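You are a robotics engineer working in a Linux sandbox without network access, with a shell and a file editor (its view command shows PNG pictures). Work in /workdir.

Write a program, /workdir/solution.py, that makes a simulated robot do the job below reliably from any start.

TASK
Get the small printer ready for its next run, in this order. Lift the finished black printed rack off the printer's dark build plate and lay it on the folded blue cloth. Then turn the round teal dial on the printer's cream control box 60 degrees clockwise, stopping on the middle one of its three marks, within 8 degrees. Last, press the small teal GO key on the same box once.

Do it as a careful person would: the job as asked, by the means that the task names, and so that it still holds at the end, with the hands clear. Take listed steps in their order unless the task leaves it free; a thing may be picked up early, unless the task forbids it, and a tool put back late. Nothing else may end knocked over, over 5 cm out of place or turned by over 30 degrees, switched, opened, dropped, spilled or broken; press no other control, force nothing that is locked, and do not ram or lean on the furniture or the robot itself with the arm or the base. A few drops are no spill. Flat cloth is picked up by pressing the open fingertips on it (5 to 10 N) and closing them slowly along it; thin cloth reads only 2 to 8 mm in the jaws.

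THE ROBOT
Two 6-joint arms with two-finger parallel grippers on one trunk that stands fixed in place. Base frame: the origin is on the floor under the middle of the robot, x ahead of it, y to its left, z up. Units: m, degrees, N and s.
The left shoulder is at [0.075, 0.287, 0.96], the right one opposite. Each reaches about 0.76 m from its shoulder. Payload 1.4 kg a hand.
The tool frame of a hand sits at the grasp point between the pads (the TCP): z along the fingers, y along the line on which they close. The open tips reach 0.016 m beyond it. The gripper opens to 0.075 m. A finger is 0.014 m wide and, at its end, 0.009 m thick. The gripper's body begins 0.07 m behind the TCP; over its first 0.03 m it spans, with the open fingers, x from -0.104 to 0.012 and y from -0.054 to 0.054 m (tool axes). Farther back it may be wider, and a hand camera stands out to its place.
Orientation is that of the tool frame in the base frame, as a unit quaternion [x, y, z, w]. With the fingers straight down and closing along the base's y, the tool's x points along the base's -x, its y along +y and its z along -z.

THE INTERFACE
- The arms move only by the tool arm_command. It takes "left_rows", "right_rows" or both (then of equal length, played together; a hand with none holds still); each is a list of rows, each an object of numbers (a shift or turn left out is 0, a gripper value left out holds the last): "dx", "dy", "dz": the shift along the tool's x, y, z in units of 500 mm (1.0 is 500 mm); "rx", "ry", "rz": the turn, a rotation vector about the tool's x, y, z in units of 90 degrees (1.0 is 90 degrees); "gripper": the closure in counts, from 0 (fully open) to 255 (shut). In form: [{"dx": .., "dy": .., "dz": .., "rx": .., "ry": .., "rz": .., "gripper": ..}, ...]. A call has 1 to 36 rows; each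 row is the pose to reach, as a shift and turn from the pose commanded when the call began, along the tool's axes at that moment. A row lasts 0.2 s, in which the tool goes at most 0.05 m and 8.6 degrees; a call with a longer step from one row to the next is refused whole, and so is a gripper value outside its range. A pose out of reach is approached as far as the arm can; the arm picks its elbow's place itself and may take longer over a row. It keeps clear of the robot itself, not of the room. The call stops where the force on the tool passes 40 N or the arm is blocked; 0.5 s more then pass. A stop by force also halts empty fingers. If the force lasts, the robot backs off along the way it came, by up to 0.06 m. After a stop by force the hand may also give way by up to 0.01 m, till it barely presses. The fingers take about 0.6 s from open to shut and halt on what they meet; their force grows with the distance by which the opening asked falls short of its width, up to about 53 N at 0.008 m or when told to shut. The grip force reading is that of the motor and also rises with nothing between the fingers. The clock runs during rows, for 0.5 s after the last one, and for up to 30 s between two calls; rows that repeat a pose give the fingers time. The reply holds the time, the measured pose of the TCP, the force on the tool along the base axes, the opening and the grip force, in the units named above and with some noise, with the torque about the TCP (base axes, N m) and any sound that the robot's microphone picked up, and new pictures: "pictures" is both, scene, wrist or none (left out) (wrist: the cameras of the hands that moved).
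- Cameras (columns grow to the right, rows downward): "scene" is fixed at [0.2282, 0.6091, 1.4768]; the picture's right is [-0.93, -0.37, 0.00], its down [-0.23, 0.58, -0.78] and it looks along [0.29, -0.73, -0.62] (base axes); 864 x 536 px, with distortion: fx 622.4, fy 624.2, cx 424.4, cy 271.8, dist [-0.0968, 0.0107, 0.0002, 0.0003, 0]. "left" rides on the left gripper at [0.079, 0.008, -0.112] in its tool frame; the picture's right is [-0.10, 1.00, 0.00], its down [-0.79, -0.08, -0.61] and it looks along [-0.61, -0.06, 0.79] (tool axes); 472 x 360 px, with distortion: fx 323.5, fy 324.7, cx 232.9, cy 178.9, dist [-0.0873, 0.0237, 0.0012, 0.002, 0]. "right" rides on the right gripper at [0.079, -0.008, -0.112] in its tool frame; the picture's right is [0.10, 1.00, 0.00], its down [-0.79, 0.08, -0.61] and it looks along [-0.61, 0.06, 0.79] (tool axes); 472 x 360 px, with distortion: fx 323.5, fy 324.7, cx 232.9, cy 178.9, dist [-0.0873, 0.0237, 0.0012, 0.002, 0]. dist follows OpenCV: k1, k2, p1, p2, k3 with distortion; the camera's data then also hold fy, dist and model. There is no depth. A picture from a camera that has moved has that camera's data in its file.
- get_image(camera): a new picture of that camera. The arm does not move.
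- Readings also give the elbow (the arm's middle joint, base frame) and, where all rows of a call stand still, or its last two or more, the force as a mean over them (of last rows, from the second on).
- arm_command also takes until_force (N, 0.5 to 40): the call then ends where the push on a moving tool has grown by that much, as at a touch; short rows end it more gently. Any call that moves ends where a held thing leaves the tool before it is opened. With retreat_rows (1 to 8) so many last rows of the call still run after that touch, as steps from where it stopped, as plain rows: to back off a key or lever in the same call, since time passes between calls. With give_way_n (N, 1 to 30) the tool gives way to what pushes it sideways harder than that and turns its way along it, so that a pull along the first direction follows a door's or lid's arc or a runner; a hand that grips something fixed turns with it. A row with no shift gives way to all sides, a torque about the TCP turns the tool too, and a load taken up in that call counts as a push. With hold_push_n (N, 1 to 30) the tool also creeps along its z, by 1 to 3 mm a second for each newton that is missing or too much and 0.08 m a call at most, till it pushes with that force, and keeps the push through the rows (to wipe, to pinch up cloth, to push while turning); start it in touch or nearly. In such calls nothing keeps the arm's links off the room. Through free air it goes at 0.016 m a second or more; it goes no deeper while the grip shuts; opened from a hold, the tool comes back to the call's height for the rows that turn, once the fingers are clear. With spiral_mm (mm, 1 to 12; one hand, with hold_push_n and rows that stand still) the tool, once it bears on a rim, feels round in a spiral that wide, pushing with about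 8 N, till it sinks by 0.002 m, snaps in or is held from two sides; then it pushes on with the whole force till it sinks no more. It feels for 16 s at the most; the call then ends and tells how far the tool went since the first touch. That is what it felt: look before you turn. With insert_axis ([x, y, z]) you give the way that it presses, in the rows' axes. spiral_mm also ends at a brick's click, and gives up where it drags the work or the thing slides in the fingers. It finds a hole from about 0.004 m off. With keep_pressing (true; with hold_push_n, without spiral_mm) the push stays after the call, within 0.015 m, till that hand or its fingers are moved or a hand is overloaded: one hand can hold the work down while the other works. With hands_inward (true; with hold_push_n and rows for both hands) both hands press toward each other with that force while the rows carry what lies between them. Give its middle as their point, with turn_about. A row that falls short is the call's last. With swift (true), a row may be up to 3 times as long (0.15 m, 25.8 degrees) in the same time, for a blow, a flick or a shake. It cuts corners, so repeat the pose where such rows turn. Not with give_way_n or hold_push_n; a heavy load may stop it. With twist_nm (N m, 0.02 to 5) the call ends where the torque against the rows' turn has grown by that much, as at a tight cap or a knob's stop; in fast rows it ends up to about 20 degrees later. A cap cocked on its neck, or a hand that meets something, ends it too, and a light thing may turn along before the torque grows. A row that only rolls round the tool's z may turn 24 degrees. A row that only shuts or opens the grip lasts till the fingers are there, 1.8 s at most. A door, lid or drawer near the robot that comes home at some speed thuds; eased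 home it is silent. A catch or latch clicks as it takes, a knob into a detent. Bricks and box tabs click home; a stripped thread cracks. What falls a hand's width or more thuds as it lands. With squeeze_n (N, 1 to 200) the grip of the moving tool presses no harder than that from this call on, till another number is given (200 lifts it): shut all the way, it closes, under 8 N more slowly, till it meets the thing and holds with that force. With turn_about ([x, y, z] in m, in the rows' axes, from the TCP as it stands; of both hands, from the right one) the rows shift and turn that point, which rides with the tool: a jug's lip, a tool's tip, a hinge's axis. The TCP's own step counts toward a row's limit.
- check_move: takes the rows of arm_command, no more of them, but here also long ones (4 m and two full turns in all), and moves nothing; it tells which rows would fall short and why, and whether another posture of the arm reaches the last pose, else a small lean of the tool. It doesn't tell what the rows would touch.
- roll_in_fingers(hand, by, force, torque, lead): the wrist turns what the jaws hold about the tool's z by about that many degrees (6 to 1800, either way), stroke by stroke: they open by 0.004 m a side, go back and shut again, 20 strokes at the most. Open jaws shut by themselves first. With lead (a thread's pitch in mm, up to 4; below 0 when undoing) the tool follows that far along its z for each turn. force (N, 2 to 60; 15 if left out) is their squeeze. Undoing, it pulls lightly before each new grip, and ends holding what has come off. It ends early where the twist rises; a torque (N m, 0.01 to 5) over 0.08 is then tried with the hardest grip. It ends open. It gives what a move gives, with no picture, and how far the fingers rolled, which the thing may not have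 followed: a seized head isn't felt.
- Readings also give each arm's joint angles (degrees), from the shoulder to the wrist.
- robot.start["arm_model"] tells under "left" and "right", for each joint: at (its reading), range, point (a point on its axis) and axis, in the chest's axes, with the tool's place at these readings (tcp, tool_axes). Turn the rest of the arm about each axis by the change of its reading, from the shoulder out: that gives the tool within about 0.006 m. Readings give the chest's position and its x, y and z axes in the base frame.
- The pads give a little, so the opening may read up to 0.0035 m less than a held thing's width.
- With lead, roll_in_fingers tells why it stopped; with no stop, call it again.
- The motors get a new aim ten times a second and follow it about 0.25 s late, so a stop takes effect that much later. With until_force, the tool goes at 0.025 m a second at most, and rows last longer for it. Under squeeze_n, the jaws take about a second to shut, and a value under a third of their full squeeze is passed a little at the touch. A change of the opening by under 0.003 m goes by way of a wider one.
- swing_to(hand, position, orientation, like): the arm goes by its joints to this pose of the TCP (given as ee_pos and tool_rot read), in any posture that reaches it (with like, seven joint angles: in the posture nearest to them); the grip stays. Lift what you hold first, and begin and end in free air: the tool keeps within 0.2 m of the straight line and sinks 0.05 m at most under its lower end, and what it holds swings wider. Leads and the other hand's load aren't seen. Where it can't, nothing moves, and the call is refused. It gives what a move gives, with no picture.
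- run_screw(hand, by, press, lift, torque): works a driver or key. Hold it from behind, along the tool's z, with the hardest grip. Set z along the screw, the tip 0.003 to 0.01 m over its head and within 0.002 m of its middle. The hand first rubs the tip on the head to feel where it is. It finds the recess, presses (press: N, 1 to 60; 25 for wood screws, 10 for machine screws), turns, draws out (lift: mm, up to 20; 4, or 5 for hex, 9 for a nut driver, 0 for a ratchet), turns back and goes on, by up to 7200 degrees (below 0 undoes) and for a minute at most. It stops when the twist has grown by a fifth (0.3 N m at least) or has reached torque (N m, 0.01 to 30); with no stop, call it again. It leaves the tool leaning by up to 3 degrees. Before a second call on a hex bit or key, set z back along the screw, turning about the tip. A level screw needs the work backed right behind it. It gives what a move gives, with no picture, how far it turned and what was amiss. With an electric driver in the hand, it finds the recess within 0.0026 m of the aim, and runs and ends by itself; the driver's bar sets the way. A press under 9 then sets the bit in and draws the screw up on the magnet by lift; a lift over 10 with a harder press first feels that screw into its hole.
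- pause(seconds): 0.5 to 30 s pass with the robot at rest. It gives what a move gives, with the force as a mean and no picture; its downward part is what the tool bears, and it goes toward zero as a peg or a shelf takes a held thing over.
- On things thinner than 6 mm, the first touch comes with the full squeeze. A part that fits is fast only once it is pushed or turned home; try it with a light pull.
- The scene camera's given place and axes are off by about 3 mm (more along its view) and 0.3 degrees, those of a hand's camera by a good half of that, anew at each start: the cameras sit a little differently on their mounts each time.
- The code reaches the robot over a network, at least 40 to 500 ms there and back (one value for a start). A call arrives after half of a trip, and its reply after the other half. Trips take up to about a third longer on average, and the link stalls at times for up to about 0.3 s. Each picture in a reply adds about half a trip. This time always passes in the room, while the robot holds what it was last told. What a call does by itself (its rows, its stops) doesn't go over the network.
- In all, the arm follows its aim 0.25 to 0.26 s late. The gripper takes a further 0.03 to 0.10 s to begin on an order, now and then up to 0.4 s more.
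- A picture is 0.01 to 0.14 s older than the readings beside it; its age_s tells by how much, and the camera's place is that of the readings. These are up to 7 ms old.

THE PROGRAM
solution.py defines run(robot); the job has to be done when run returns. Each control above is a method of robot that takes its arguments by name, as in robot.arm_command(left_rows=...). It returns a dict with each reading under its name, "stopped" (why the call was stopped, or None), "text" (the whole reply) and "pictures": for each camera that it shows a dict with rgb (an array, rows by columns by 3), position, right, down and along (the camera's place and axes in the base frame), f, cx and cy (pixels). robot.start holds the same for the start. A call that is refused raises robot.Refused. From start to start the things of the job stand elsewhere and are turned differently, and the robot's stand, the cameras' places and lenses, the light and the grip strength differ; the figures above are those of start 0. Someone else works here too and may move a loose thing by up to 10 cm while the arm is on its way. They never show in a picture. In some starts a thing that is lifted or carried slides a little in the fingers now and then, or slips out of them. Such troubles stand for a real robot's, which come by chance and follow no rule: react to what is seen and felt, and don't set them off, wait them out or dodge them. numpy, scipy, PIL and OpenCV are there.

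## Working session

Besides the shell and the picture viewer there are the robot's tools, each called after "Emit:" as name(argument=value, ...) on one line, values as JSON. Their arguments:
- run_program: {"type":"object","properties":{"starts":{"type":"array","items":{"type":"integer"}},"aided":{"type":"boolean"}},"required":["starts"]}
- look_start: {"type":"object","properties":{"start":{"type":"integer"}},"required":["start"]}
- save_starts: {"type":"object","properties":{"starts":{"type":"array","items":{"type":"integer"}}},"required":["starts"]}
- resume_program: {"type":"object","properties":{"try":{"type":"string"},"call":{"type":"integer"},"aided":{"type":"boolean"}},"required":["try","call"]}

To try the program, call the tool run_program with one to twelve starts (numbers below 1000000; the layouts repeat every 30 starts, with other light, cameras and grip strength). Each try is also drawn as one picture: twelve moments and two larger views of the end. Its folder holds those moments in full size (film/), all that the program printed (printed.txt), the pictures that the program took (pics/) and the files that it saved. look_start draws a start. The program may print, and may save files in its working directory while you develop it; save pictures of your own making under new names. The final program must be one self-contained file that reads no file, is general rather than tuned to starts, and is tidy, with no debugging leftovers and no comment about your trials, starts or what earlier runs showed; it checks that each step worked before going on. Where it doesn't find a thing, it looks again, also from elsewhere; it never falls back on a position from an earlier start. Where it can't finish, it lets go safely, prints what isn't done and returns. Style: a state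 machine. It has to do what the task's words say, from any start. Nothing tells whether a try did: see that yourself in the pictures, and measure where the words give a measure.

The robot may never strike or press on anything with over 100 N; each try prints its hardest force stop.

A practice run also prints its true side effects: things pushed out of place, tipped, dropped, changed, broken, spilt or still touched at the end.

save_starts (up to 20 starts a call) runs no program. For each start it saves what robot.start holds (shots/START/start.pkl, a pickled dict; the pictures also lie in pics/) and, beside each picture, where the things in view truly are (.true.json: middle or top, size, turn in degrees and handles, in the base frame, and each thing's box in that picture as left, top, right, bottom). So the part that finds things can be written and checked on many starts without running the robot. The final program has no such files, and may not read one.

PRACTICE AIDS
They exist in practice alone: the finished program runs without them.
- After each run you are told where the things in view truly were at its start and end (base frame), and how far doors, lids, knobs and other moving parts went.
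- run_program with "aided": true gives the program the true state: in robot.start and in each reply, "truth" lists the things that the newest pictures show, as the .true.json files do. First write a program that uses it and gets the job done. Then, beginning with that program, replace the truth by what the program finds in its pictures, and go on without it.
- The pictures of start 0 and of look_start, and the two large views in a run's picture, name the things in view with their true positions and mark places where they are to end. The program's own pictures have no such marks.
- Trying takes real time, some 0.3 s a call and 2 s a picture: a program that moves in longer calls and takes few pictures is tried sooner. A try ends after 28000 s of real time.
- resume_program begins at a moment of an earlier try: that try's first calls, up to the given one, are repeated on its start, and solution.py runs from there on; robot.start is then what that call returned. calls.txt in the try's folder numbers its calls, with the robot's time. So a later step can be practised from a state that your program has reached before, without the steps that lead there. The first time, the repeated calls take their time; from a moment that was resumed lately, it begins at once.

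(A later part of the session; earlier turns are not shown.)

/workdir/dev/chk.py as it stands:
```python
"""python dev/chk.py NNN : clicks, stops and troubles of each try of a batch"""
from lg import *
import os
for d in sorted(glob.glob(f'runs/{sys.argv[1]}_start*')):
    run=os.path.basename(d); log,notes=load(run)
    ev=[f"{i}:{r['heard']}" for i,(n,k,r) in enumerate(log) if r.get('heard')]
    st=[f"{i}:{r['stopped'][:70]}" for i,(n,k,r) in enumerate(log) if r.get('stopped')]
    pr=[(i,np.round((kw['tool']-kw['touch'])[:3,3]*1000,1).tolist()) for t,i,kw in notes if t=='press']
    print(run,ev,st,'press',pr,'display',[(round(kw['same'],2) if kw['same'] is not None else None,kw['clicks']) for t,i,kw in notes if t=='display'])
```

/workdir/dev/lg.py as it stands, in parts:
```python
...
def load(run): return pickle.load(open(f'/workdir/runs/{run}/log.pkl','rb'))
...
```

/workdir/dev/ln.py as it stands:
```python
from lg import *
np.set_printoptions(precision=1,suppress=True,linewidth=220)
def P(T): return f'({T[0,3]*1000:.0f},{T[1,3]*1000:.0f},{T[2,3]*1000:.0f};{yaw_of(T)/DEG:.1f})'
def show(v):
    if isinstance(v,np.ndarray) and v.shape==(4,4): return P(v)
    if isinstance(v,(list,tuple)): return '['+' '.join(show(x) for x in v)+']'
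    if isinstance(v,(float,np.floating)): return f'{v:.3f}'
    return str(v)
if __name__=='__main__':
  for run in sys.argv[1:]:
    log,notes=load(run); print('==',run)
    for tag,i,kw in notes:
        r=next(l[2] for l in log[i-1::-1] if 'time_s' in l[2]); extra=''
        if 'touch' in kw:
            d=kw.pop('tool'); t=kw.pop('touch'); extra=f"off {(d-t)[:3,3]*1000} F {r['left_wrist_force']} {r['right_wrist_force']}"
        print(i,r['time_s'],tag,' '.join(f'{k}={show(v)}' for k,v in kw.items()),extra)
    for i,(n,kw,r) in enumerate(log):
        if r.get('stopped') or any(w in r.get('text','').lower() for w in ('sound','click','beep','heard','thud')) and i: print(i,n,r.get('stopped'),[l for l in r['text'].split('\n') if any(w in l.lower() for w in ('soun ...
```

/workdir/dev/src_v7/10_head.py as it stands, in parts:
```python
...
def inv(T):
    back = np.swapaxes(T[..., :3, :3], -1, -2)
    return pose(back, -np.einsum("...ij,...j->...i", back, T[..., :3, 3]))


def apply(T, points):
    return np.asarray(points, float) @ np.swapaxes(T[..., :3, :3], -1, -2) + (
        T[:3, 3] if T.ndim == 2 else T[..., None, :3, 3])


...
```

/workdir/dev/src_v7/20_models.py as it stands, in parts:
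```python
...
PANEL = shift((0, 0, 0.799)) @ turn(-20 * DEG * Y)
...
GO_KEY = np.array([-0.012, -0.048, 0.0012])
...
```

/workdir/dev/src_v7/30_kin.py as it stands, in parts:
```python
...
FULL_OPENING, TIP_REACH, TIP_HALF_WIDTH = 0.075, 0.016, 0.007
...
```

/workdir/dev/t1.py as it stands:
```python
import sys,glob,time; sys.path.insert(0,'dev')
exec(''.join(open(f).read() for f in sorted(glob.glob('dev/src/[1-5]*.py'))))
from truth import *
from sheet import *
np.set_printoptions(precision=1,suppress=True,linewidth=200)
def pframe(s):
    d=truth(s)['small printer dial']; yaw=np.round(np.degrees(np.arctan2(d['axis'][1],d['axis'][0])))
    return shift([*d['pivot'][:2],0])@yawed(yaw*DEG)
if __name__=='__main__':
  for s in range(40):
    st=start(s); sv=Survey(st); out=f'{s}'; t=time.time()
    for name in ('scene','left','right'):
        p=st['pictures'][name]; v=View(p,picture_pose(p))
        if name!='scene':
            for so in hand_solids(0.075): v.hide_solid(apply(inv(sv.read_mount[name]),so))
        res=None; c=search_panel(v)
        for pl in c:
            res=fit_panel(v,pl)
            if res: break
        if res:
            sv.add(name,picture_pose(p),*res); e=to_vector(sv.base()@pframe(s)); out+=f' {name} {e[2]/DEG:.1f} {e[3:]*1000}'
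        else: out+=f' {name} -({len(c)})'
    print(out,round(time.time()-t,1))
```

Emit:
run_program(starts=[1546,1577,1608,1640,1671,1702,1734,1768,1775,1807,1831,1885], aided=false)

```text
start 1546: the program ran to its end; ended at 204 s after 109 calls; force stops 0; side effects: none; picture: runs/058_start1546/film.png
truly, at the start (base frame, m): printed tool rack middle [0.716, -0.114, 0.86], turned 141.0 degrees; folded cleaning cloth middle [0.362, 0.214, 0.77], turned -179.0 degrees; small printer dial middle [0.57, 0.017, 0.803], turned to 0.0 degrees (shut 0.0, open 120.0); go key middle [0.597, -0.023, 0.794], slid to -0.0 (shut 0.0, open 0.002); usb stick middle [0.403, 0.424, 0.764], turned -25.0 degrees; small printer feed tube middle [0.691, 0.158, 1.117]; small printer type key middle [0.62, -0.003, 0.805], slid to -0.0 (shut 0.0, open 0.002); crimson pla spool middle [0.59, 0.379, 0.81], turned -25.0 degrees
truly, at the end (base frame, m): printed tool rack middle [0.375, 0.2, 0.79], turned -142.0 degrees; folded cleaning cloth middle [0.362, 0.214, 0.77], turned -179.0 degrees; small printer dial middle [0.57, 0.017, 0.803], turned to 60.1 degrees (shut 0.0, open 120.0); go key middle [0.597, -0.023, 0.794], slid to -0.0 (shut 0.0, open 0.002); art brush middle [0.246, 0.571, 0.765], turned -43.0 degrees; marker pen middle [0.251, 0.605, 0.769], turned -48.0 degrees; printed enclosure middle [0.385, 0.555, 0.771], turned -45.0 degrees; usb stick middle [0.403, 0.424, 0.764], turned -25.0 degrees; printed plaque middle [0.302, 0.634, 0.767], turned -45.0 degrees; filler tin lid middle [0.164, 0.681, 0.762], turned -20.0 degrees; dryer dial middle [0.404, 0.634, 0.784], turned to 0.0 degrees (shut 0.0, open 120.0); nozzle dish middle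 [0.463, 0.485, 0.767], turned 45.0 degrees; filler tin middle [0.233, 0.707, 0.771], turned -45.0 degrees; dryer start key middle [0.365, 0.683, 0.786], slid to -0.0 (shut 0.0, open 0.002); printed sensor case middle [0.509, 0.559, 0.768], turned -54.0 degrees; dryer lid middle [0.442, 0.782, 0.884], turned to -0.0 degrees (shut 0.0, open 95.0)
truly, parts that move: small printer dial turns from 0 (shut) to 120 (open) degrees: 0 at the start, 0 to 60.1 on the way, 60.1 at the end; go key slides from 0 (shut) to 2 (open) mm: -0 at the start, -0 to 2 on the way, -0 at the end; small printer type key slides from 0 (shut) to 2 (open) mm: -0 at the start, -0 to -0 on the way, -0 at the end; dryer dial turns from 0 (shut) to 120 (open) degrees: 0 at the start, 0 to 0 on the way, 0 at the end; dryer start key slides from 0 (shut) to 2 (open) mm: -0 at the start, -0 to -0 on the way, -0 at the end; dryer lid turns from 0 (shut) to 95 (open) degrees: -0 at the start, -0 to -0 on the way, -0 at the end; small printer power switch turns from -12 (shut) to 12 (open) degrees: 12 at the start, 12 to 12 on the way, 12 at the end; small printer head slides from -15 (shut) to 210 (open) mm: 0 at the start, 0 to 0 on the way, 0 at the end
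The printer is ready.

start 1577: the program ran to its end; ended at 237 s after 109 calls; force stops 0; side effects: none; picture: runs/058_start1577/film.png
truly, at the start (base frame, m): printed tool rack middle [0.689, -0.229, 0.86], turned 132.0 degrees; folded cleaning cloth middle [0.365, 0.041, 0.77], turned -160.0 degrees; small printer dial middle [0.5, -0.053, 0.803], turned to 0.0 degrees (shut 0.0, open 120.0); go key middle [0.527, -0.094, 0.794], slid to -0.0 (shut 0.0, open 0.002); usb stick middle [0.332, 0.354, 0.764], turned -25.0 degrees; brass nozzle middle [0.383, 0.405, 0.769], turned -45.0 degrees; nozzle dish middle [0.392, 0.414, 0.767], turned 45.0 degrees; brass nozzle middle [0.4, 0.422, 0.769], turned -45.0 degrees; crimson pla spool middle [0.52, 0.308, 0.81], turned -25.0 degrees; printed enclosure middle [0.314, 0.484, 0.771], turned -45.0 degrees; art brush middle [0.175, 0.501, 0.765], turned -43.0 degrees; printed sensor case middle [0.438, 0.488, 0.768], turned -54.0 degrees; dryer dial middle [0.334, 0.563, 0.784], turned to 0.0 degrees (shut 0.0, open 120.0); marker pen middle [0.18, 0.534, 0.769], turned -48.0 degrees; small printer type key middle [0.549, -0.074, 0.805], slid to -0.0 (shut 0.0, open 0.002); printed plaque middle [0.231, 0.564, 0.767], turned -45.0 degrees
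truly, at the end (base frame, m): printed tool rack middle [0.374, 0.036, 0.79], turned -118.0 degrees; folded cleaning cloth middle [0.365, 0.041, 0.77], turned -160.0 degrees; small printer dial middle [0.5, -0.053, 0.803], turned to 60.1 degrees (shut 0.0, open 120.0); go key middle [0.527, -0.094, 0.794], slid to -0.0 (shut 0.0, open 0.002); art brush middle [0.175, 0.501, 0.765], turned -43.0 degrees; printed enclosure middle [0.314, 0.484, 0.771], turned -45.0 degrees; marker pen middle [0.18, 0.534, 0.769], turned -48.0 degrees; printed plaque middle [0.231, 0.564, 0.767], turned -45.0 degrees; dryer dial middle [0.334, 0.563, 0.784], turned to 0.0 degrees (shut 0.0, open 120.0); dryer start key middle [0.294, 0.612, 0.786], slid to -0.0 (shut 0.0, open 0.002); usb stick middle [0.332, 0.354, 0.764], turned -25.0 degrees; brass nozzle middle [0.383, 0.405, 0.769], turned -45.0 degrees; brass nozzle middle [0.4, 0.422, 0.769], turned -45.0 degrees; nozzle dish middle [0.392, 0.414, 0.767], turned 45.0 degrees; filler tin middle [0.162, 0.636, 0.771], turned -45.0 degrees; filler tin lid middle [0.094, 0.61, 0.762], turned -20.0 degrees
truly, parts that move: small printer dial turns from 0 (shut) to 120 (open) degrees: 0 at the start, 0 to 60.2 on the way, 60.1 at the end; go key slides from 0 (shut) to 2 (open) mm: -0 at the start, -0 to 2 on the way, -0 at the end; dryer dial turns from 0 (shut) to 120 (open) degrees: 0 at the start, 0 to 0 on the way, 0 at the end; small printer type key slides from 0 (shut) to 2 (open) mm: -0 at the start, -0 to -0 on the way, -0 at the end; dryer start key slides from 0 (shut) to 2 (open) mm: -0 at the start, -0 to -0 on the way, -0 at the end; small printer bed slides from 0 (shut) to 170 (open) mm: 0 at the start, 0 to 0 on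 the way, 0 at the end; small printer head slides from -15 (shut) to 210 (open) mm: 0 at the start, 0 to 0 on the way, 0 at the end; small printer power switch turns from -12 (shut) to 12 (open) degrees: 12 at the start, 12 to 12 on the way, 12 at the end
The printer is ready.

start 1608: the program ran to its end; ended at 210 s after 111 calls; force stops 0; side effects: none; picture: runs/058_start1608/film.png
truly, at the start (base frame, m): printed tool rack middle [0.719, -0.099, 0.86], turned 45.0 degrees; folded cleaning cloth middle [0.401, 0.069, 0.77], turned -145.0 degrees; small printer dial middle [0.535, -0.018, 0.803], turned to 0.0 degrees (shut 0.0, open 120.0); go key middle [0.562, -0.059, 0.794], slid to -0.0 (shut 0.0, open 0.002); small printer feed tube middle [0.655, 0.122, 1.117]; usb stick middle [0.368, 0.389, 0.764], turned -25.0 degrees; small printer type key middle [0.585, -0.039, 0.805], slid to -0.0 (shut 0.0, open 0.002); crimson pla spool middle [0.555, 0.343, 0.81], turned -25.0 degrees
truly, at the end (base frame, m): printed tool rack middle [0.404, 0.075, 0.79], turned 90.0 degrees; folded cleaning cloth middle [0.401, 0.069, 0.77], turned -145.0 degrees; small printer dial middle [0.535, -0.018, 0.803], turned to 59.1 degrees (shut 0.0, open 120.0); go key middle [0.562, -0.059, 0.794], slid to -0.0 (shut 0.0, open 0.002); art brush middle [0.211, 0.536, 0.765], turned -43.0 degrees; marker pen middle [0.216, 0.569, 0.769], turned -48.0 degrees; printed enclosure middle [0.35, 0.52, 0.771], turned -45.0 degrees; printed plaque middle [0.267, 0.599, 0.767], turned -45.0 degrees; usb stick middle [0.368, 0.389, 0.764], turned -25.0 degrees; dryer dial middle [0.369, 0.598, 0.784], turned to 0.0 degrees (shut 0.0, open 120.0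); dryer start key middle [0.33, 0.648, 0.786], slid to -0.0 (shut 0.0, open 0.002); nozzle dish middle [0.428, 0.449, 0.767], turned 45.0 degrees; filler tin middle [0.198, 0.672, 0.771], turned -45.0 degrees; filler tin lid middle [0.129, 0.646, 0.762], turned -20.0 degrees; printed sensor case middle [0.474, 0.523, 0.768], turned -54.0 degrees; dryer lid middle [0.407, 0.747, 0.884], turned to -0.0 degrees (shut 0.0, open 95.0)
truly, parts that move: small printer dial turns from 0 (shut) to 120 (open) degrees: 0 at the start, 0 to 59.3 on the way, 59.1 at the end; go key slides from 0 (shut) to 2 (open) mm: -0 at the start, -0 to 1.4 on the way, -0 at the end; small printer type key slides from 0 (shut) to 2 (open) mm: -0 at the start, -0 to -0 on the way, -0 at the end; dryer dial turns from 0 (shut) to 120 (open) degrees: 0 at the start, 0 to 0 on the way, 0 at the end; dryer start key slides from 0 (shut) to 2 (open) mm: -0 at the start, -0 to -0 on the way, -0 at the end; dryer lid turns from 0 (shut) to 95 (open) degrees: -0 at the start, -0 to -0 on the way, -0 at the end; small printer head slides from -15 (shut) to 210 (open) mm: 0 at the start, 0 to 0 on the way, 0 at the end; small printer bed slides from 0 (shut) to 170 (open) mm: 0 at the start, 0 to 0 on the way, 0 at the end
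The printer is ready.

start 1640: the program ran to its end; ended at 244 s after 139 calls; force stops 0; side effects: none; picture: runs/058_start1640/film.png
truly, at the start (base frame, m): printed tool rack middle [0.719, -0.028, 0.86], turned 45.0 degrees; folded cleaning cloth middle [0.406, 0.168, 0.77], turned 145.0 degrees; small printer dial middle [0.535, 0.053, 0.803], turned to 0.0 degrees (shut 0.0, open 120.0); go key middle [0.562, 0.012, 0.794], slid to -0.0 (shut 0.0, open 0.002); small printer feed tube middle [0.655, 0.193, 1.117]; small printer type key middle [0.585, 0.032, 0.805], slid to -0.0 (shut 0.0, open 0.002); usb stick middle [0.368, 0.46, 0.764], turned -25.0 degrees; crimson pla spool middle [0.555, 0.414, 0.81], turned -25.0 degrees; small printer power switch middle [0.7, 0.222, 0.85], turned to 12.0 degrees (shut -12.0, open 12.0)
truly, at the end (base frame, m): printed tool rack middle [0.398, 0.165, 0.79], turned 9.0 degrees; folded cleaning cloth middle [0.406, 0.168, 0.77], turned 145.0 degrees; small printer dial middle [0.535, 0.053, 0.803], turned to 58.3 degrees (shut 0.0, open 120.0); usb stick middle [0.368, 0.46, 0.764], turned -25.0 degrees; crimson pla spool middle [0.555, 0.414, 0.81], turned -25.0 degrees
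truly, parts that move: small printer dial turns from 0 (shut) to 120 (open) degrees: 0 at the start, 0 to 58.3 on the way, 58.3 at the end; go key slides from 0 (shut) to 2 (open) mm: -0 at the start, -0 to 1.5 on the way, -0 at the end; small printer type key slides from 0 (shut) to 2 (open) mm: -0 at the start, -0 to -0 on the way, -0 at the end; small printer power switch turns from -12 (shut) to 12 (open) degrees: 12 at the start, 12 to 12 on the way, 12 at the end; small printer bed slides from 0 (shut) to 170 (open) mm: 0 at the start, 0 to 0 on the way, 0 at the end; small printer head slides from -15 (shut) to 210 (open) mm: 0 at the start, 0 to 0 on the way, 0 at the end; small printer beam slides from -80 (shut) to 80 (open) mm: 0 at the start, 0 to 0 on the way, 0 at the end; small printer spool turntable turns from 0 (shut) to 360 (open) degrees: -0 at the start, -0 to -0 on the way, -0 at the end
pick_rack: the rack is no longer where it was
The printer is ready.

start 1671: the program ran to its end; ended at 253 s after 131 calls; force stops 0; side effects: none; picture: runs/058_start1671/film.png
truly, at the start (base frame, m): printed tool rack middle [0.719, -0.169, 0.86], turned 45.0 degrees; folded cleaning cloth middle [0.443, 0.035, 0.77], turned -152.0 degrees; small printer dial middle [0.535, -0.089, 0.803], turned to 0.0 degrees (shut 0.0, open 120.0); go key middle [0.562, -0.129, 0.794], slid to -0.0 (shut 0.0, open 0.002); usb stick middle [0.368, 0.318, 0.764], turned -25.0 degrees; brass nozzle middle [0.419, 0.369, 0.769], turned -45.0 degrees; printed enclosure middle [0.35, 0.449, 0.771], turned -45.0 degrees; nozzle dish middle [0.428, 0.378, 0.767], turned 45.0 degrees; brass nozzle middle [0.436, 0.386, 0.769], turned -45.0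 degrees; art brush middle [0.211, 0.465, 0.765], turned -43.0 degrees; crimson pla spool middle [0.555, 0.272, 0.81], turned -25.0 degrees; marker pen middle [0.216, 0.499, 0.769], turned -48.0 degrees; dryer dial middle [0.369, 0.528, 0.784], turned to 0.0 degrees (shut 0.0, open 120.0); printed sensor case middle [0.474, 0.453, 0.768], turned -54.0 degrees; printed plaque middle [0.267, 0.528, 0.767], turned -45.0 degrees; dryer start key middle [0.33, 0.577, 0.786], slid to -0.0 (shut 0.0, open 0.002)
truly, at the end (base frame, m): printed tool rack middle [0.451, 0.034, 0.79], turned 50.0 degrees; folded cleaning cloth middle [0.443, 0.036, 0.77], turned -152.0 degrees; small printer dial middle [0.535, -0.089, 0.803], turned to 59.1 degrees (shut 0.0, open 120.0); go key middle [0.562, -0.129, 0.794], slid to -0.0 (shut 0.0, open 0.002); marker pen middle [0.216, 0.499, 0.769], turned -48.0 degrees; art brush middle [0.211, 0.465, 0.765], turned -43.0 degrees; printed plaque middle [0.267, 0.528, 0.767], turned -45.0 degrees; printed enclosure middle [0.35, 0.449, 0.771], turned -45.0 degrees; dryer start key middle [0.33, 0.577, 0.786], slid to -0.0 (shut 0.0, open 0.002); dryer dial middle [0.369, 0.528, 0.784], turned to 0.0 degrees (shut 0.0, open 120.0); filler tin middle [0.198, 0.601, 0.771], turned -45.0 degrees; filler tin lid middle [0.129, 0.575, 0.762], turned -20.0 degrees; usb stick middle [0.368, 0.318, 0.764], turned -25.0 degrees; dryer lid middle [0.407, 0.676, 0.884], turned to -0.0 degrees (shut 0.0, open 95.0); brass nozzle middle [0.419, 0.369, 0.769], turned -45.0 degrees; bench scale tare button middle [0.074, 0.632, 0.779], slid to -0.0 (shut 0.0, open 0.002)
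truly, parts that move: small printer dial turns from 0 (shut) to 120 (open) degrees: 0 at the start, 0 to 59.1 on the way, 59.1 at the end; go key slides from 0 (shut) to 2 (open) mm: -0 at the start, -0 to 2 on the way, -0 at the end; dryer dial turns from 0 (shut) to 120 (open) degrees: 0 at the start, 0 to 0 on the way, 0 at the end; dryer start key slides from 0 (shut) to 2 (open) mm: -0 at the start, -0 to -0 on the way, -0 at the end; dryer lid turns from 0 (shut) to 95 (open) degrees: -0 at the start, -0 to -0 on the way, -0 at the end; small printer type key slides from 0 (shut) to 2 (open) mm: -0 at the start, -0 to -0 on the way, -0 at the end; small printer bed slides from 0 (shut) to 170 (open) mm: 0 at the start, 0 to 0 on the way, 0 at the end; small printer head slides from -15 (shut) to 210 (open) mm: 0 at the start, 0 to 0 on the way, 0 at the end
pick_rack: the rack is no longer where it was
The printer is ready.

start 1702: the program ran to its end; ended at 193 s after 103 calls; force stops 0; side effects: none; picture: runs/058_start1702/film.png
truly, at the start (base frame, m): printed tool rack middle [0.719, -0.098, 0.86], turned 45.0 degrees; folded cleaning cloth middle [0.427, 0.078, 0.77], turned 24.0 degrees; small printer dial middle [0.535, -0.018, 0.803], turned to 0.0 degrees (shut 0.0, open 120.0); go key middle [0.562, -0.059, 0.794], slid to -0.0 (shut 0.0, open 0.002); small printer feed tube middle [0.655, 0.122, 1.117]; small printer type key middle [0.585, -0.039, 0.805], slid to -0.0 (shut 0.0, open 0.002); usb stick middle [0.368, 0.389, 0.764], turned -25.0 degrees; crimson pla spool middle [0.555, 0.343, 0.81], turned -25.0 degrees
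truly, at the end (base frame, m): printed tool rack middle [0.433, 0.085, 0.79], turned 70.0 degrees; folded cleaning cloth middle [0.427, 0.078, 0.77], turned 24.0 degrees; small printer dial middle [0.535, -0.018, 0.803], turned to 59.5 degrees (shut 0.0, open 120.0); go key middle [0.562, -0.059, 0.794], slid to -0.0 (shut 0.0, open 0.002); art brush middle [0.211, 0.536, 0.765], turned -43.0 degrees; marker pen middle [0.215, 0.569, 0.769], turned -48.0 degrees; printed enclosure middle [0.35, 0.52, 0.771], turned -45.0 degrees; printed plaque middle [0.266, 0.599, 0.767], turned -45.0 degrees; usb stick middle [0.368, 0.389, 0.764], turned -25.0 degrees; dryer dial middle [0.369, 0.598, 0.784], turned to 0.0 degrees (shut 0.0, open 120.0); nozzle dish middle [0.428, 0.449, 0.767], turned 45.0 degrees; filler tin middle [0.198, 0.672, 0.771], turned -45.0 degrees; filler tin lid middle [0.129, 0.646, 0.762], turned -20.0 degrees; printed sensor case middle [0.474, 0.523, 0.768], turned -54.0 degrees; dryer lid middle [0.407, 0.747, 0.884], turned to -0.0 degrees (shut 0.0, open 95.0); bench scale tare button middle [0.073, 0.703, 0.779], slid to -0.0 (shut 0.0, open 0.002)
truly, parts that move: small printer dial turns from 0 (shut) to 120 (open) degrees: 0 at the start, 0 to 59.6 on the way, 59.5 at the end; go key slides from 0 (shut) to 2 (open) mm: -0 at the start, -0 to 2 on the way, -0 at the end; small printer type key slides from 0 (shut) to 2 (open) mm: -0 at the start, -0 to -0 on the way, -0 at the end; dryer dial turns from 0 (shut) to 120 (open) degrees: 0 at the start, 0 to 0 on the way, 0 at the end; dryer lid turns from 0 (shut) to 95 (open) degrees: -0 at the start, -0 to -0 on the way, -0 at the end; bench scale tare button slides from 0 (shut) to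 2 (open) mm: -0 at the start, -0 to -0 on the way, -0 at the end; small printer head slides from -15 (shut) to 210 (open) mm: 0 at the start, 0 to 0 on the way, 0 at the end; small printer bed slides from 0 (shut) to 170 (open) mm: 0 at the start, 0 to 0 on the way, 0 at the end
The printer is ready.

start 1734: the program ran to its end; ended at 181 s after 111 calls; force stops 0; side effects: none; picture: runs/058_start1734/film.png
truly, at the start (base frame, m): printed tool rack middle [0.719, -0.028, 0.86], turned 45.0 degrees; folded cleaning cloth middle [0.31, 0.284, 0.77], turned 19.0 degrees; small printer dial middle [0.535, 0.053, 0.803], turned to 0.0 degrees (shut 0.0, open 120.0); go key middle [0.562, 0.012, 0.794], slid to -0.0 (shut 0.0, open 0.002); small printer feed tube middle [0.655, 0.193, 1.117]; small printer type key middle [0.585, 0.032, 0.805], slid to -0.0 (shut 0.0, open 0.002); usb stick middle [0.368, 0.46, 0.764], turned -25.0 degrees; crimson pla spool middle [0.555, 0.414, 0.81], turned -25.0 degrees; small printer bed middle [0.752, -0.035, 0.837], slid to 0.0 (shut 0.0, open 0.17); slate build plate middle [0.756, -0.037, 0.849], turned -45.0 degrees
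truly, at the end (base frame, m): printed tool rack middle [0.315, 0.284, 0.79], turned 63.0 degrees; folded cleaning cloth middle [0.31, 0.284, 0.77], turned 19.0 degrees; small printer dial middle [0.535, 0.053, 0.803], turned to 58.7 degrees (shut 0.0, open 120.0); go key middle [0.562, 0.012, 0.794], slid to -0.0 (shut 0.0, open 0.002); art brush middle [0.211, 0.607, 0.765], turned -43.0 degrees; usb stick middle [0.368, 0.46, 0.764], turned -25.0 degrees; printed enclosure middle [0.35, 0.59, 0.771], turned -45.0 degrees; marker pen middle [0.216, 0.64, 0.769], turned -48.0 degrees; printed plaque middle [0.267, 0.67, 0.767], turned -45.0 degrees; nozzle dish middle [0.428, 0.52, 0.767], turned 45.0 degrees; dryer dial middle [0.369, 0.669, 0.784], turned to 0.0 degrees (shut 0.0, open 120.0); dryer start key middle [0.33, 0.718, 0.786], slid to -0.0 (shut 0.0, open 0.002); filler tin lid middle [0.129, 0.716, 0.762], turned -20.0 degrees; filler tin middle [0.198, 0.742, 0.771], turned -45.0 degrees; printed sensor case middle [0.474, 0.594, 0.768], turned -54.0 degrees; crimson pla spool middle [0.555, 0.414, 0.81], turned -25.0 degrees
truly, parts that move: small printer dial turns from 0 (shut) to 120 (open) degrees: 0 at the start, 0 to 58.7 on the way, 58.7 at the end; go key slides from 0 (shut) to 2 (open) mm: -0 at the start, -0 to 2 on the way, -0 at the end; small printer type key slides from 0 (shut) to 2 (open) mm: -0 at the start, -0 to -0 on the way, -0 at the end; small printer bed slides from 0 (shut) to 170 (open) mm: 0 at the start, 0 to 0 on the way, 0 at the end; dryer dial turns from 0 (shut) to 120 (open) degrees: 0 at the start, 0 to 0 on the way, 0 at the end; dryer start key slides from 0 (shut) to 2 (open) mm: -0 at the start, -0 to -0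 on the way, -0 at the end; small printer head slides from -15 (shut) to 210 (open) mm: 0 at the start, 0 to 0 on the way, 0 at the end; small printer beam slides from -80 (shut) to 80 (open) mm: 0 at the start, 0 to 0 on the way, 0 at the end
The printer is ready.

start 1768: the program ran to its end; ended at 255 s after 139 calls; force stops 0; side effects: none; picture: runs/058_start1768/film.png
truly, at the start (base frame, m): printed tool rack middle [0.675, -0.197, 0.86], turned 4.0 degrees; folded cleaning cloth middle [0.552, 0.284, 0.77], turned -110.0 degrees; small printer dial middle [0.565, 0.109, 0.803], turned to 0.0 degrees (shut 0.0, open 120.0); go key middle [0.556, 0.061, 0.794], slid to -0.0 (shut 0.0, open 0.002); small printer type key middle [0.586, 0.059, 0.805], slid to -0.0 (shut 0.0, open 0.002)
truly, at the end (base frame, m): printed tool rack middle [0.553, 0.29, 0.79], turned 47.0 degrees; folded cleaning cloth middle [0.552, 0.284, 0.77], turned -110.0 degrees; small printer dial middle [0.565, 0.109, 0.803], turned to 60.2 degrees (shut 0.0, open 120.0); go key middle [0.556, 0.061, 0.794], slid to -0.0 (shut 0.0, open 0.002)
truly, parts that move: small printer dial turns from 0 (shut) to 120 (open) degrees: 0 at the start, 0 to 60.2 on the way, 60.2 at the end; go key slides from 0 (shut) to 2 (open) mm: -0 at the start, -0 to 1.4 on the way, -0 at the end; small printer type key slides from 0 (shut) to 2 (open) mm: -0 at the start, -0 to -0 on the way, -0 at the end; small printer bed slides from 0 (shut) to 170 (open) mm: 0 at the start, 0 to 0 on the way, 0 at the end; small printer head slides from -15 (shut) to 210 (open) mm: 0 at the start, 0 to 0 on the way, 0 at the end; small printer beam slides from -80 (shut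) to 80 (open) mm: 0 at the start, 0 to 0 on the way, 0 at the end; small printer power switch turns from -12 (shut) to 12 (open) degrees: 12 at the start, 12 to 12 on the way, 12 at the end; large printer power switch turns from -12 (shut) to 12 (open) degrees: -12 at the start, -12 to -12 on the way, -12 at the end
pick_rack: the rack is no longer where it was
The printer is ready.

start 1775: the program ran to its end; ended at 220 s after 115 calls; force stops 0; side effects: none; picture: runs/058_start1775/film.png
truly, at the start (base frame, m): printed tool rack middle [0.71, -0.1, 0.86], turned -38.0 degrees; folded cleaning cloth middle [0.399, 0.171, 0.77], turned -178.0 degrees; small printer dial middle [0.57, 0.017, 0.803], turned to 0.0 degrees (shut 0.0, open 120.0); go key middle [0.597, -0.023, 0.794], slid to -0.0 (shut 0.0, open 0.002); usb stick middle [0.403, 0.424, 0.764], turned -25.0 degrees; small printer type key middle [0.62, -0.004, 0.805], slid to -0.0 (shut 0.0, open 0.002)
truly, at the end (base frame, m): printed tool rack middle [0.409, 0.178, 0.79], turned 47.0 degrees; folded cleaning cloth middle [0.399, 0.171, 0.77], turned -178.0 degrees; small printer dial middle [0.57, 0.017, 0.803], turned to 59.3 degrees (shut 0.0, open 120.0); go key middle [0.597, -0.023, 0.794], slid to -0.0 (shut 0.0, open 0.002); art brush middle [0.246, 0.571, 0.765], turned -43.0 degrees; marker pen middle [0.251, 0.605, 0.769], turned -48.0 degrees; printed enclosure middle [0.385, 0.555, 0.771], turned -45.0 degrees; usb stick middle [0.403, 0.424, 0.764], turned -25.0 degrees; printed plaque middle [0.302, 0.634, 0.767], turned -45.0 degrees; filler tin lid middle [0.165, 0.681, 0.762], turned -20.0 degrees; dryer dial middle [0.404, 0.634,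 0.784], turned to 0.0 degrees (shut 0.0, open 120.0); nozzle dish middle [0.463, 0.484, 0.767], turned 45.0 degrees; filler tin middle [0.233, 0.707, 0.771], turned -45.0 degrees; dryer start key middle [0.365, 0.683, 0.786], slid to -0.0 (shut 0.0, open 0.002); bench scale tare button middle [0.109, 0.738, 0.779], slid to -0.0 (shut 0.0, open 0.002); printed sensor case middle [0.509, 0.559, 0.768], turned -54.0 degrees
truly, parts that move: small printer dial turns from 0 (shut) to 120 (open) degrees: 0 at the start, 0 to 59.3 on the way, 59.3 at the end; go key slides from 0 (shut) to 2 (open) mm: -0 at the start, -0 to 2 on the way, -0 at the end; small printer type key slides from 0 (shut) to 2 (open) mm: -0 at the start, -0 to -0 on the way, -0 at the end; dryer dial turns from 0 (shut) to 120 (open) degrees: 0 at the start, 0 to 0 on the way, 0 at the end; dryer start key slides from 0 (shut) to 2 (open) mm: -0 at the start, -0 to -0 on the way, -0 at the end; bench scale tare button slides from 0 (shut) to 2 (open) mm: -0 at the start, -0 to -0 on the way, -0 at the end; small printer power switch turns from -12 (shut) to 12 (open) degrees: 12 at the start, 12 to 12 on the way, 12 at the end; small printer bed slides from 0 (shut) to 170 (open) mm: 0 at the start, 0 to 0.1 on the way, 0.1 at the end
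The printer is ready.

start 1807: the program ran to its end; ended at 184 s after 112 calls; force stops 0; side effects: none; picture: runs/058_start1807/film.png
truly, at the start (base frame, m): printed tool rack middle [0.755, -0.063, 0.86], turned 45.0 degrees; folded cleaning cloth middle [0.442, 0.098, 0.77], turned 132.0 degrees; small printer dial middle [0.57, 0.017, 0.803], turned to 0.0 degrees (shut 0.0, open 120.0); go key middle [0.597, -0.023, 0.794], slid to -0.0 (shut 0.0, open 0.002); usb stick middle [0.403, 0.424, 0.764], turned -25.0 degrees; small printer feed tube middle [0.691, 0.157, 1.117]; small printer type key middle [0.62, -0.004, 0.805], slid to -0.0 (shut 0.0, open 0.002); crimson pla spool middle [0.59, 0.378, 0.81], turned -25.0 degrees; brass nozzle middle [0.454, 0.475, 0.769], turned -45.0 degrees; small printer spool turntable middle [0.59, 0.378, 0.778], turned to -0.0 degrees (shut 0.0, open 360.0)
truly, at the end (base frame, m): printed tool rack middle [0.442, 0.103, 0.79], turned 92.0 degrees; folded cleaning cloth middle [0.442, 0.098, 0.77], turned 132.0 degrees; small printer dial middle [0.57, 0.017, 0.803], turned to 59.6 degrees (shut 0.0, open 120.0); go key middle [0.597, -0.023, 0.794], slid to -0.0 (shut 0.0, open 0.002); usb stick middle [0.403, 0.424, 0.764], turned -25.0 degrees; brass nozzle middle [0.454, 0.475, 0.769], turned -45.0 degrees; nozzle dish middle [0.463, 0.484, 0.767], turned 45.0 degrees; brass nozzle middle [0.471, 0.492, 0.769], turned -45.0 degrees; crimson pla spool middle [0.59, 0.378, 0.81], turned -25.0 degrees; small printer spool turntable middle [0.59, 0.378, 0.778], turned to -0.0 degrees (shut 0.0, open 360.0)
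truly, parts that move: small printer dial turns from 0 (shut) to 120 (open) degrees: 0 at the start, 0 to 59.7 on the way, 59.6 at the end; go key slides from 0 (shut) to 2 (open) mm: -0 at the start, -0 to 2 on the way, -0 at the end; small printer type key slides from 0 (shut) to 2 (open) mm: -0 at the start, -0 to -0 on the way, -0 at the end; small printer spool turntable turns from 0 (shut) to 360 (open) degrees: -0 at the start, -0 to -0 on the way, -0 at the end; small printer bed slides from 0 (shut) to 170 (open) mm: 0 at the start, 0 to 0.1 on the way, 0.1 at the end; small printer head slides from -15 (shut) to 210 (open) mm: 0 at the start, 0 to 0 on the way, 0 at the end; small printer power switch turns from -12 (shut) to 12 (open) degrees: 12 at the start, 12 to 12 on the way, 12 at the end; small printer beam slides from -80 (shut) to 80 (open) mm: 0 at the start, 0 to 0 on the way, 0 at the end
The printer is ready.

start 1831: the program ran to its end; ended at 191 s after 99 calls; force stops 0; side effects: none; picture: runs/058_start1831/film.png
truly, at the start (base frame, m): printed tool rack middle [0.719, -0.098, 0.86], turned 45.0 degrees; folded cleaning cloth middle [0.341, 0.201, 0.77], turned 39.0 degrees; small printer dial middle [0.535, -0.018, 0.803], turned to 0.0 degrees (shut 0.0, open 120.0); go key middle [0.562, -0.059, 0.794], slid to -0.0 (shut 0.0, open 0.002); usb stick middle [0.368, 0.389, 0.764], turned -25.0 degrees; small printer feed tube middle [0.655, 0.122, 1.117]; crimson pla spool middle [0.555, 0.343, 0.81], turned -25.0 degrees; brass nozzle middle [0.418, 0.44, 0.769], turned -45.0 degrees; small printer type key middle [0.585, -0.039, 0.805], slid to -0.0 (shut 0.0, open 0.002); nozzle dish middle [0.428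, 0.449, 0.767], turned 45.0 degrees; brass nozzle middle [0.435, 0.457, 0.769], turned -45.0 degrees
truly, at the end (base frame, m): printed tool rack middle [0.351, 0.206, 0.79], turned 53.0 degrees; folded cleaning cloth middle [0.341, 0.201, 0.77], turned 39.0 degrees; small printer dial middle [0.535, -0.018, 0.803], turned to 59.3 degrees (shut 0.0, open 120.0); go key middle [0.562, -0.059, 0.794], slid to -0.0 (shut 0.0, open 0.002); art brush middle [0.211, 0.536, 0.765], turned -43.0 degrees; marker pen middle [0.215, 0.569, 0.769], turned -48.0 degrees; printed enclosure middle [0.35, 0.52, 0.771], turned -45.0 degrees; printed plaque middle [0.266, 0.599, 0.767], turned -45.0 degrees; usb stick middle [0.368, 0.389, 0.764], turned -25.0 degrees; dryer dial middle [0.369, 0.598, 0.784], turned to 0.0 degrees (shut 0.0, open 120.0); brass nozzle middle [0.418, 0.44, 0.769], turned -45.0 degrees; nozzle dish middle [0.428, 0.449, 0.767], turned 45.0 degrees; brass nozzle middle [0.435, 0.457, 0.769], turned -45.0 degrees; filler tin lid middle [0.129, 0.646, 0.762], turned -20.0 degrees; filler tin middle [0.198, 0.672, 0.771], turned -45.0 degrees; printed sensor case middle [0.474, 0.523, 0.768], turned -54.0 degrees
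truly, parts that move: small printer dial turns from 0 (shut) to 120 (open) degrees: 0 at the start, 0 to 59.3 on the way, 59.3 at the end; go key slides from 0 (shut) to 2 (open) mm: -0 at the start, -0 to 1.9 on the way, -0 at the end; small printer type key slides from 0 (shut) to 2 (open) mm: -0 at the start, -0 to -0 on the way, -0 at the end; dryer dial turns from 0 (shut) to 120 (open) degrees: 0 at the start, 0 to 0 on the way, 0 at the end; small printer head slides from -15 (shut) to 210 (open) mm: 0 at the start, 0 to 0 on the way, 0 at the end; small printer bed slides from 0 (shut) to 170 (open) mm: 0 at the start, 0 to 0.1 on the way, 0.1 at the end; small printer beam slides from -80 (shut) to 80 (open) mm: 0 at the start, 0 to 0 on the way, 0 at the end; small printer power switch turns from -12 (shut) to 12 (open) degrees: 12 at the start, 12 to 12 on the way, 12 at the end
The printer is ready.

start 1885: the program ran to its end; ended at 198 s after 110 calls; force stops 0; side effects: none; picture: runs/058_start1885/film.png
truly, at the start (base frame, m): printed tool rack middle [0.709, -0.18, 0.86], turned -36.0 degrees; folded cleaning cloth middle [0.418, 0.098, 0.77], turned -87.0 degrees; small printer dial middle [0.535, -0.018, 0.803], turned to 0.0 degrees (shut 0.0, open 120.0); go key middle [0.562, -0.059, 0.794], slid to -0.0 (shut 0.0, open 0.002); usb stick middle [0.368, 0.389, 0.764], turned -25.0 degrees; brass nozzle middle [0.418, 0.44, 0.769], turned -45.0 degrees; nozzle dish middle [0.428, 0.449, 0.767], turned 45.0 degrees; brass nozzle middle [0.435, 0.457, 0.769], turned -45.0 degrees; crimson pla spool middle [0.555, 0.343, 0.81], turned -25.0 degrees; printed enclosure middle [0.35, 0.52, 0.771], turned -45.0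 degrees; art brush middle [0.211, 0.536, 0.765], turned -43.0 degrees; marker pen middle [0.215, 0.569, 0.769], turned -48.0 degrees; printed sensor case middle [0.474, 0.523, 0.768], turned -54.0 degrees; dryer dial middle [0.369, 0.598, 0.784], turned to 0.0 degrees (shut 0.0, open 120.0); small printer feed tube middle [0.655, 0.122, 1.117]; printed plaque middle [0.266, 0.599, 0.767], turned -45.0 degrees
truly, at the end (base frame, m): printed tool rack middle [0.424, 0.102, 0.79], turned 52.0 degrees; folded cleaning cloth middle [0.418, 0.098, 0.77], turned -87.0 degrees; small printer dial middle [0.535, -0.018, 0.803], turned to 59.4 degrees (shut 0.0, open 120.0); go key middle [0.562, -0.059, 0.794], slid to -0.0 (shut 0.0, open 0.002); art brush middle [0.211, 0.536, 0.765], turned -43.0 degrees; marker pen middle [0.215, 0.569, 0.769], turned -48.0 degrees; printed enclosure middle [0.35, 0.52, 0.771], turned -45.0 degrees; printed plaque middle [0.266, 0.599, 0.767], turned -45.0 degrees; usb stick middle [0.368, 0.389, 0.764], turned -25.0 degrees; dryer dial middle [0.369, 0.598, 0.784], turned to 0.0 degrees (shut 0.0, open 120.0); brass nozzle middle [0.418, 0.44, 0.769], turned -45.0 degrees; dryer start key middle [0.329, 0.648, 0.786], slid to -0.0 (shut 0.0, open 0.002); nozzle dish middle [0.428, 0.449, 0.767], turned 45.0 degrees; brass nozzle middle [0.435, 0.457, 0.769], turned -45.0 degrees; filler tin middle [0.198, 0.672, 0.771], turned -45.0 degrees; filler tin lid middle [0.129, 0.646, 0.762], turned -20.0 degrees
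truly, parts that move: small printer dial turns from 0 (shut) to 120 (open) degrees: 0 at the start, 0 to 59.4 on the way, 59.4 at the end; go key slides from 0 (shut) to 2 (open) mm: -0 at the start, -0 to 2 on the way, -0 at the end; dryer dial turns from 0 (shut) to 120 (open) degrees: 0 at the start, 0 to 0 on the way, 0 at the end; dryer start key slides from 0 (shut) to 2 (open) mm: -0 at the start, -0 to -0 on the way, -0 at the end; small printer type key slides from 0 (shut) to 2 (open) mm: -0 at the start, -0 to -0 on the way, -0 at the end; small printer head slides from -15 (shut) to 210 (open) mm: 0 at the start, 0 to 0 on the way, 0 at the end; small printer power switch turns from -12 (shut) to 12 (open) degrees: 12 at the start, 12 to 12 on the way, 12 at the end; small printer bed slides from 0 (shut) to 170 (open) mm: 0 at the start, 0 to 0 on the way, 0 at the end
The printer is ready.
```

```bash
cd /workdir; cp dev/final_056.py solution.py; python dev/chk.py 058; cat dev/lg.py; cat dev/rp.py | head -60; cat runs/058_start1608/printed.txt | head; ls runs/058_start1608
```

```text
058_start1546 ['79:click', '102:click'] [] press [(103, [3.3, 0.3, -0.5])] display [(np.float32(0.28), 1)]
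058_start1577 ['76:click', '99:click'] [] press [(100, [4.8, -1.2, 1.6])] display [(np.float32(0.33), 1)]
058_start1608 ['80:click', '101:click'] [] press [(102, [5.6, -1.0, 2.5])] display [(np.float32(0.28), 1)]
058_start1640 ['107:click', '132:click'] [] press [(133, [4.1, 0.3, 2.6])] display [(np.float32(0.27), 1)]
058_start1671 ['100:click', '121:click'] [] press [(122, [5.7, -2.1, -0.7])] display [(np.float32(0.27), 1)]
058_start1702 ['75:click', '96:click'] [] press [(97, [7.5, -1.6, 3.0])] display [(np.float32(0.3), 1)]
058_start1734 ['101:click'] [] press [(102, [4.3, 0.1, 2.7])] display [(np.float32(0.25), 1)]
058_start1768 ['112:click', '132:click'] [] press [(133, [2.5, 0.2, 1.4])] display [(np.float32(0.32), 1)]
058_start1775 ['83:click', '105:click'] [] press [(106, [1.6, -0.6, 2.1])] display [(np.float32(0.25), 1)]
058_start1807 ['76:click', '102:click'] [] press [(103, [2.7, -0.7, 2.2])] display [(np.float32(0.27), 1)]
058_start1831 ['68:click', '89:click'] [] press [(90, [2.5, -1.9, 0.9])] display [(np.float32(0.26), 1)]
058_start1885 ['77:click', '103:click'] [] press [(104, [4.1, -0.7, 0.5])] display [(np.float32(0.27), 1)]
import sys; sys.path.insert(0,'dev')
from t1 import *
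import pickle
def load(run): return pickle.load(open(f'/workdir/runs/{run}/log.pkl','rb'))
def orders(log,hand):
    st=log[0][2]; sv=Survey(st); R=inv(sv.read_root[hand]); o=tool_pose(st,hand); out=[]
    for i,(name,kw,r) in enumerate(log):
        rows=kw.get(hand+'_rows')
        path=None
        if rows:
            path=o@from_vector(np.array([[w.get(k,0) for k in ('rx','ry','rz','dx','dy','dz')] for w in rows])*np.repeat([90*DEG,0.5],3))
            o=path[-1]
            if r['stopped']: o=tool_pose(r,hand)
        if hand+'_ee_pos' in r: out.append((i,name,inverse(R@o),inverse(R@tool_pose(r,hand)),None if path is None else inverse(R@path),r))
    return out
if __name__=='__main__':
    np.set_printoptions(precision=2,suppress=True,linewidth=200,formatter={'float':lambda v:f'{v:6.2f}'})
    log,notes=load(sys.argv[1]); prev=None
    for i,name,qo,qm,path,r in orders(log,sys.argv[2]):
        if prev is not None: print(i,name[:5],'dord',(qo-prev[0])/DEG,'dmeas',(qm-prev[1])/DEG,'lag',(qo-qm)/DEG,r['time_s'])
        prev=qo,qm
"""replay helpers: rebuild the cell from a log"""
from ln import *
exec(''.join(open(f).read() for f in sorted(glob.glob('dev/src/[6-7]*.py'))),globals())
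class R: pass
def shots_of(log):
    out=[]; last=log[0][2]
    for i,(n,kw,r) in enumerate(log):
        if 'time_s' in r and 'left_ee_pos' in r: last=r
        if n=='get_image': out.append((i,(kw['camera'],r['pictures'][kw['camera']],last)))
    return out
def cell_of(log,notes,tags=('panel',),upto=10**9):
    r=R(); r.start=log[0][2]; c=Cell(r); c.sight_panel(('scene',r.start['pictures']['scene'],r.start))
    S=dict(shots_of(log))
    for tag,i,kw in notes:
        if tag in tags and i<=upto and i-1 in S: c.sight_panel(S[i-1])
    return c,S
gam=lambda im: np.clip(((im/255.)**0.6)*330,0,255).astype(np.uint8)
The printer is ready.
calls.txt
film
film.png
log.pkl
pics
printed.txt
solution.py
```

```bash
cd /workdir; python - <<'E'
import json,glob
f=sorted(glob.glob('shots/*/pics/*scene*.true.json')+glob.glob('shots/*/*scene*.true.json'))[0]
d=json.load(open(f)); 
L=d if isinstance(d,list) else d.get('things',d)
for t in L:
    if 'go key' in json.dumps(t): print(t)
E
cat dev/chk.py; python - <<'E'
import sys; sys.path.insert(0,'dev')
from rp import *
for run in sorted(glob.glob('runs/058_*')):
    log,notes=load(run[5:])
    kw=[k for t,i,k in notes if t=='press' and 'height' not in k][0]
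    P=inv(PANEL); T=P@kw['tool']; t=P@kw['touch']
    print(run[-4:],'x',T[:3,0].round(2),'y',T[:3,1].round(2),'tip-key',((apply(T,(0,0,TIP_REACH))-GO_KEY)*1000).round(1),'planned',((apply(t,(0,0,TIP_REACH))-GO_KEY)*1000).round(1),round(kw['bearing']*1000,1))
E
```

```text
{'name': 'go key', 'centre': [0.597, -0.023, 0.794], 'handles': [[0.597, -0.024, 0.796]], 'moves': 'slides', 'axis': [0.24, 0.24, -0.94], 'now': -0.0, 'shut_open': [0.0, 0.002], 'box': [349, 326, 357, 333]}
"""python dev/chk.py NNN : clicks, stops and troubles of each try of a batch"""
from lg import *
import os
for d in sorted(glob.glob(f'runs/{sys.argv[1]}_start*')):
    run=os.path.basename(d); log,notes=load(run)
    ev=[f"{i}:{r['heard']}" for i,(n,k,r) in enumerate(log) if r.get('heard')]
    st=[f"{i}:{r['stopped'][:70]}" for i,(n,k,r) in enumerate(log) if r.get('stopped')]
    pr=[(i,np.round((kw['tool']-kw['touch'])[:3,3]*1000,1).tolist()) for t,i,kw in notes if t=='press']
    print(run,ev,st,'press',pr,'display',[(round(kw['same'],2) if kw['same'] is not None else None,kw['clicks']) for t,i,kw in notes if t=='display'])
1546 x [-0.1 -1.   0. ] y [-1.   0.1 -0.2] tip-key [ 5.1  0.1 -1.2] planned [ 2.  -0.2  0.4] 16.3
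1577 x [-0.2 -1.   0. ] y [-1.   0.2 -0.2] tip-key [ 7.3 -1.7  0.2] planned [ 2.  -0.4  0.4] 9.7
1608 x [-0.1 -1.   0. ] y [-1.   0.1 -0.2] tip-key [ 8.5 -1.4  0.9] planned [ 2.  -0.2  0.4] 11.0
1640 x [ 0. -1. -0.] y [-1.  -0.  -0.2] tip-key [7.  0.4 1.5] planned [2.1 0.  0.4] 13.1
1671 x [-0.2 -1.   0. ] y [-1.   0.2 -0.2] tip-key [ 7.5 -2.6 -2.2] planned [ 2.  -0.4  0.4] 13.0
1702 x [-0.1 -1.   0. ] y [-1.   0.1 -0.2] tip-key [10.4 -1.9  0.7] planned [ 2.  -0.2  0.4] 16.4
1734 x [ 0. -1.  0.] y [-1.  -0.  -0.2] tip-key [7.2 0.  1.4] planned [2.1 0.  0.4] 12.1
1768 x [ 0.6 -0.8  0. ] y [-0.8 -0.6 -0.3] tip-key [5.3 2.  1.3] planned [2.4 1.8 0.8] 12.1
1775 x [-0.1 -1.   0. ] y [-1.   0.1 -0.2] tip-key [ 4.2 -0.8  1.8] planned [ 2.  -0.2  0.4] 14.1
1807 x [-0.1 -1.   0. ] y [-1.   0.1 -0.2] tip-key [ 5.5 -1.   1.5] planned [ 2.  -0.2  0.4] 13.9
1831 x [-0.1 -1.  -0. ] y [-1.   0.1 -0.2] tip-key [ 4.8 -2.1  0.3] planned [ 2.  -0.2  0.4] 11.2
1885 x [-0.1 -1.   0. ] y [-1.   0.1 -0.2] tip-key [ 6.2 -1.  -0.6] planned [ 2.  -0.2  0.4] 12.7
```

```bash
cd /workdir; python - <<'E'
import sys; sys.path.insert(0,'dev')
from lg import *
log,notes=load('057_start1295')
ps=[i for t,i,k in notes if t=='press'][:3]
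for p in ps:
    for i in range(p-3,p+2):
        r=log[i][2]; tr=r.get('truth')
        g=None
        if tr is not None:
            L=tr if isinstance(tr,list) else sum([v for v in tr.values() if isinstance(v,list)],[])
            g=[t.get('now') for t in L if isinstance(t,dict) and t.get('name')=='go key']
        print(i,log[i][0],type(tr).__name__,g,r.get('heard'))
E
```

```text
45 arm_command list [-0.0] None
46 arm_command list [0.0002] None
47 arm_command list [0.002] click
48 arm_command list [-0.0] None
49 arm_command list [-0.0] None
56 arm_command list [-0.0] None
57 arm_command list [-0.0] None
58 arm_command list [0.0015] click
59 arm_command list [-0.0] None
60 arm_command list [-0.0] None
70 arm_command list [-0.0] None
71 arm_command list [0.0001] None
72 arm_command list [0.002] click
73 arm_command list [-0.0] None
74 arm_command list [-0.0] None
```

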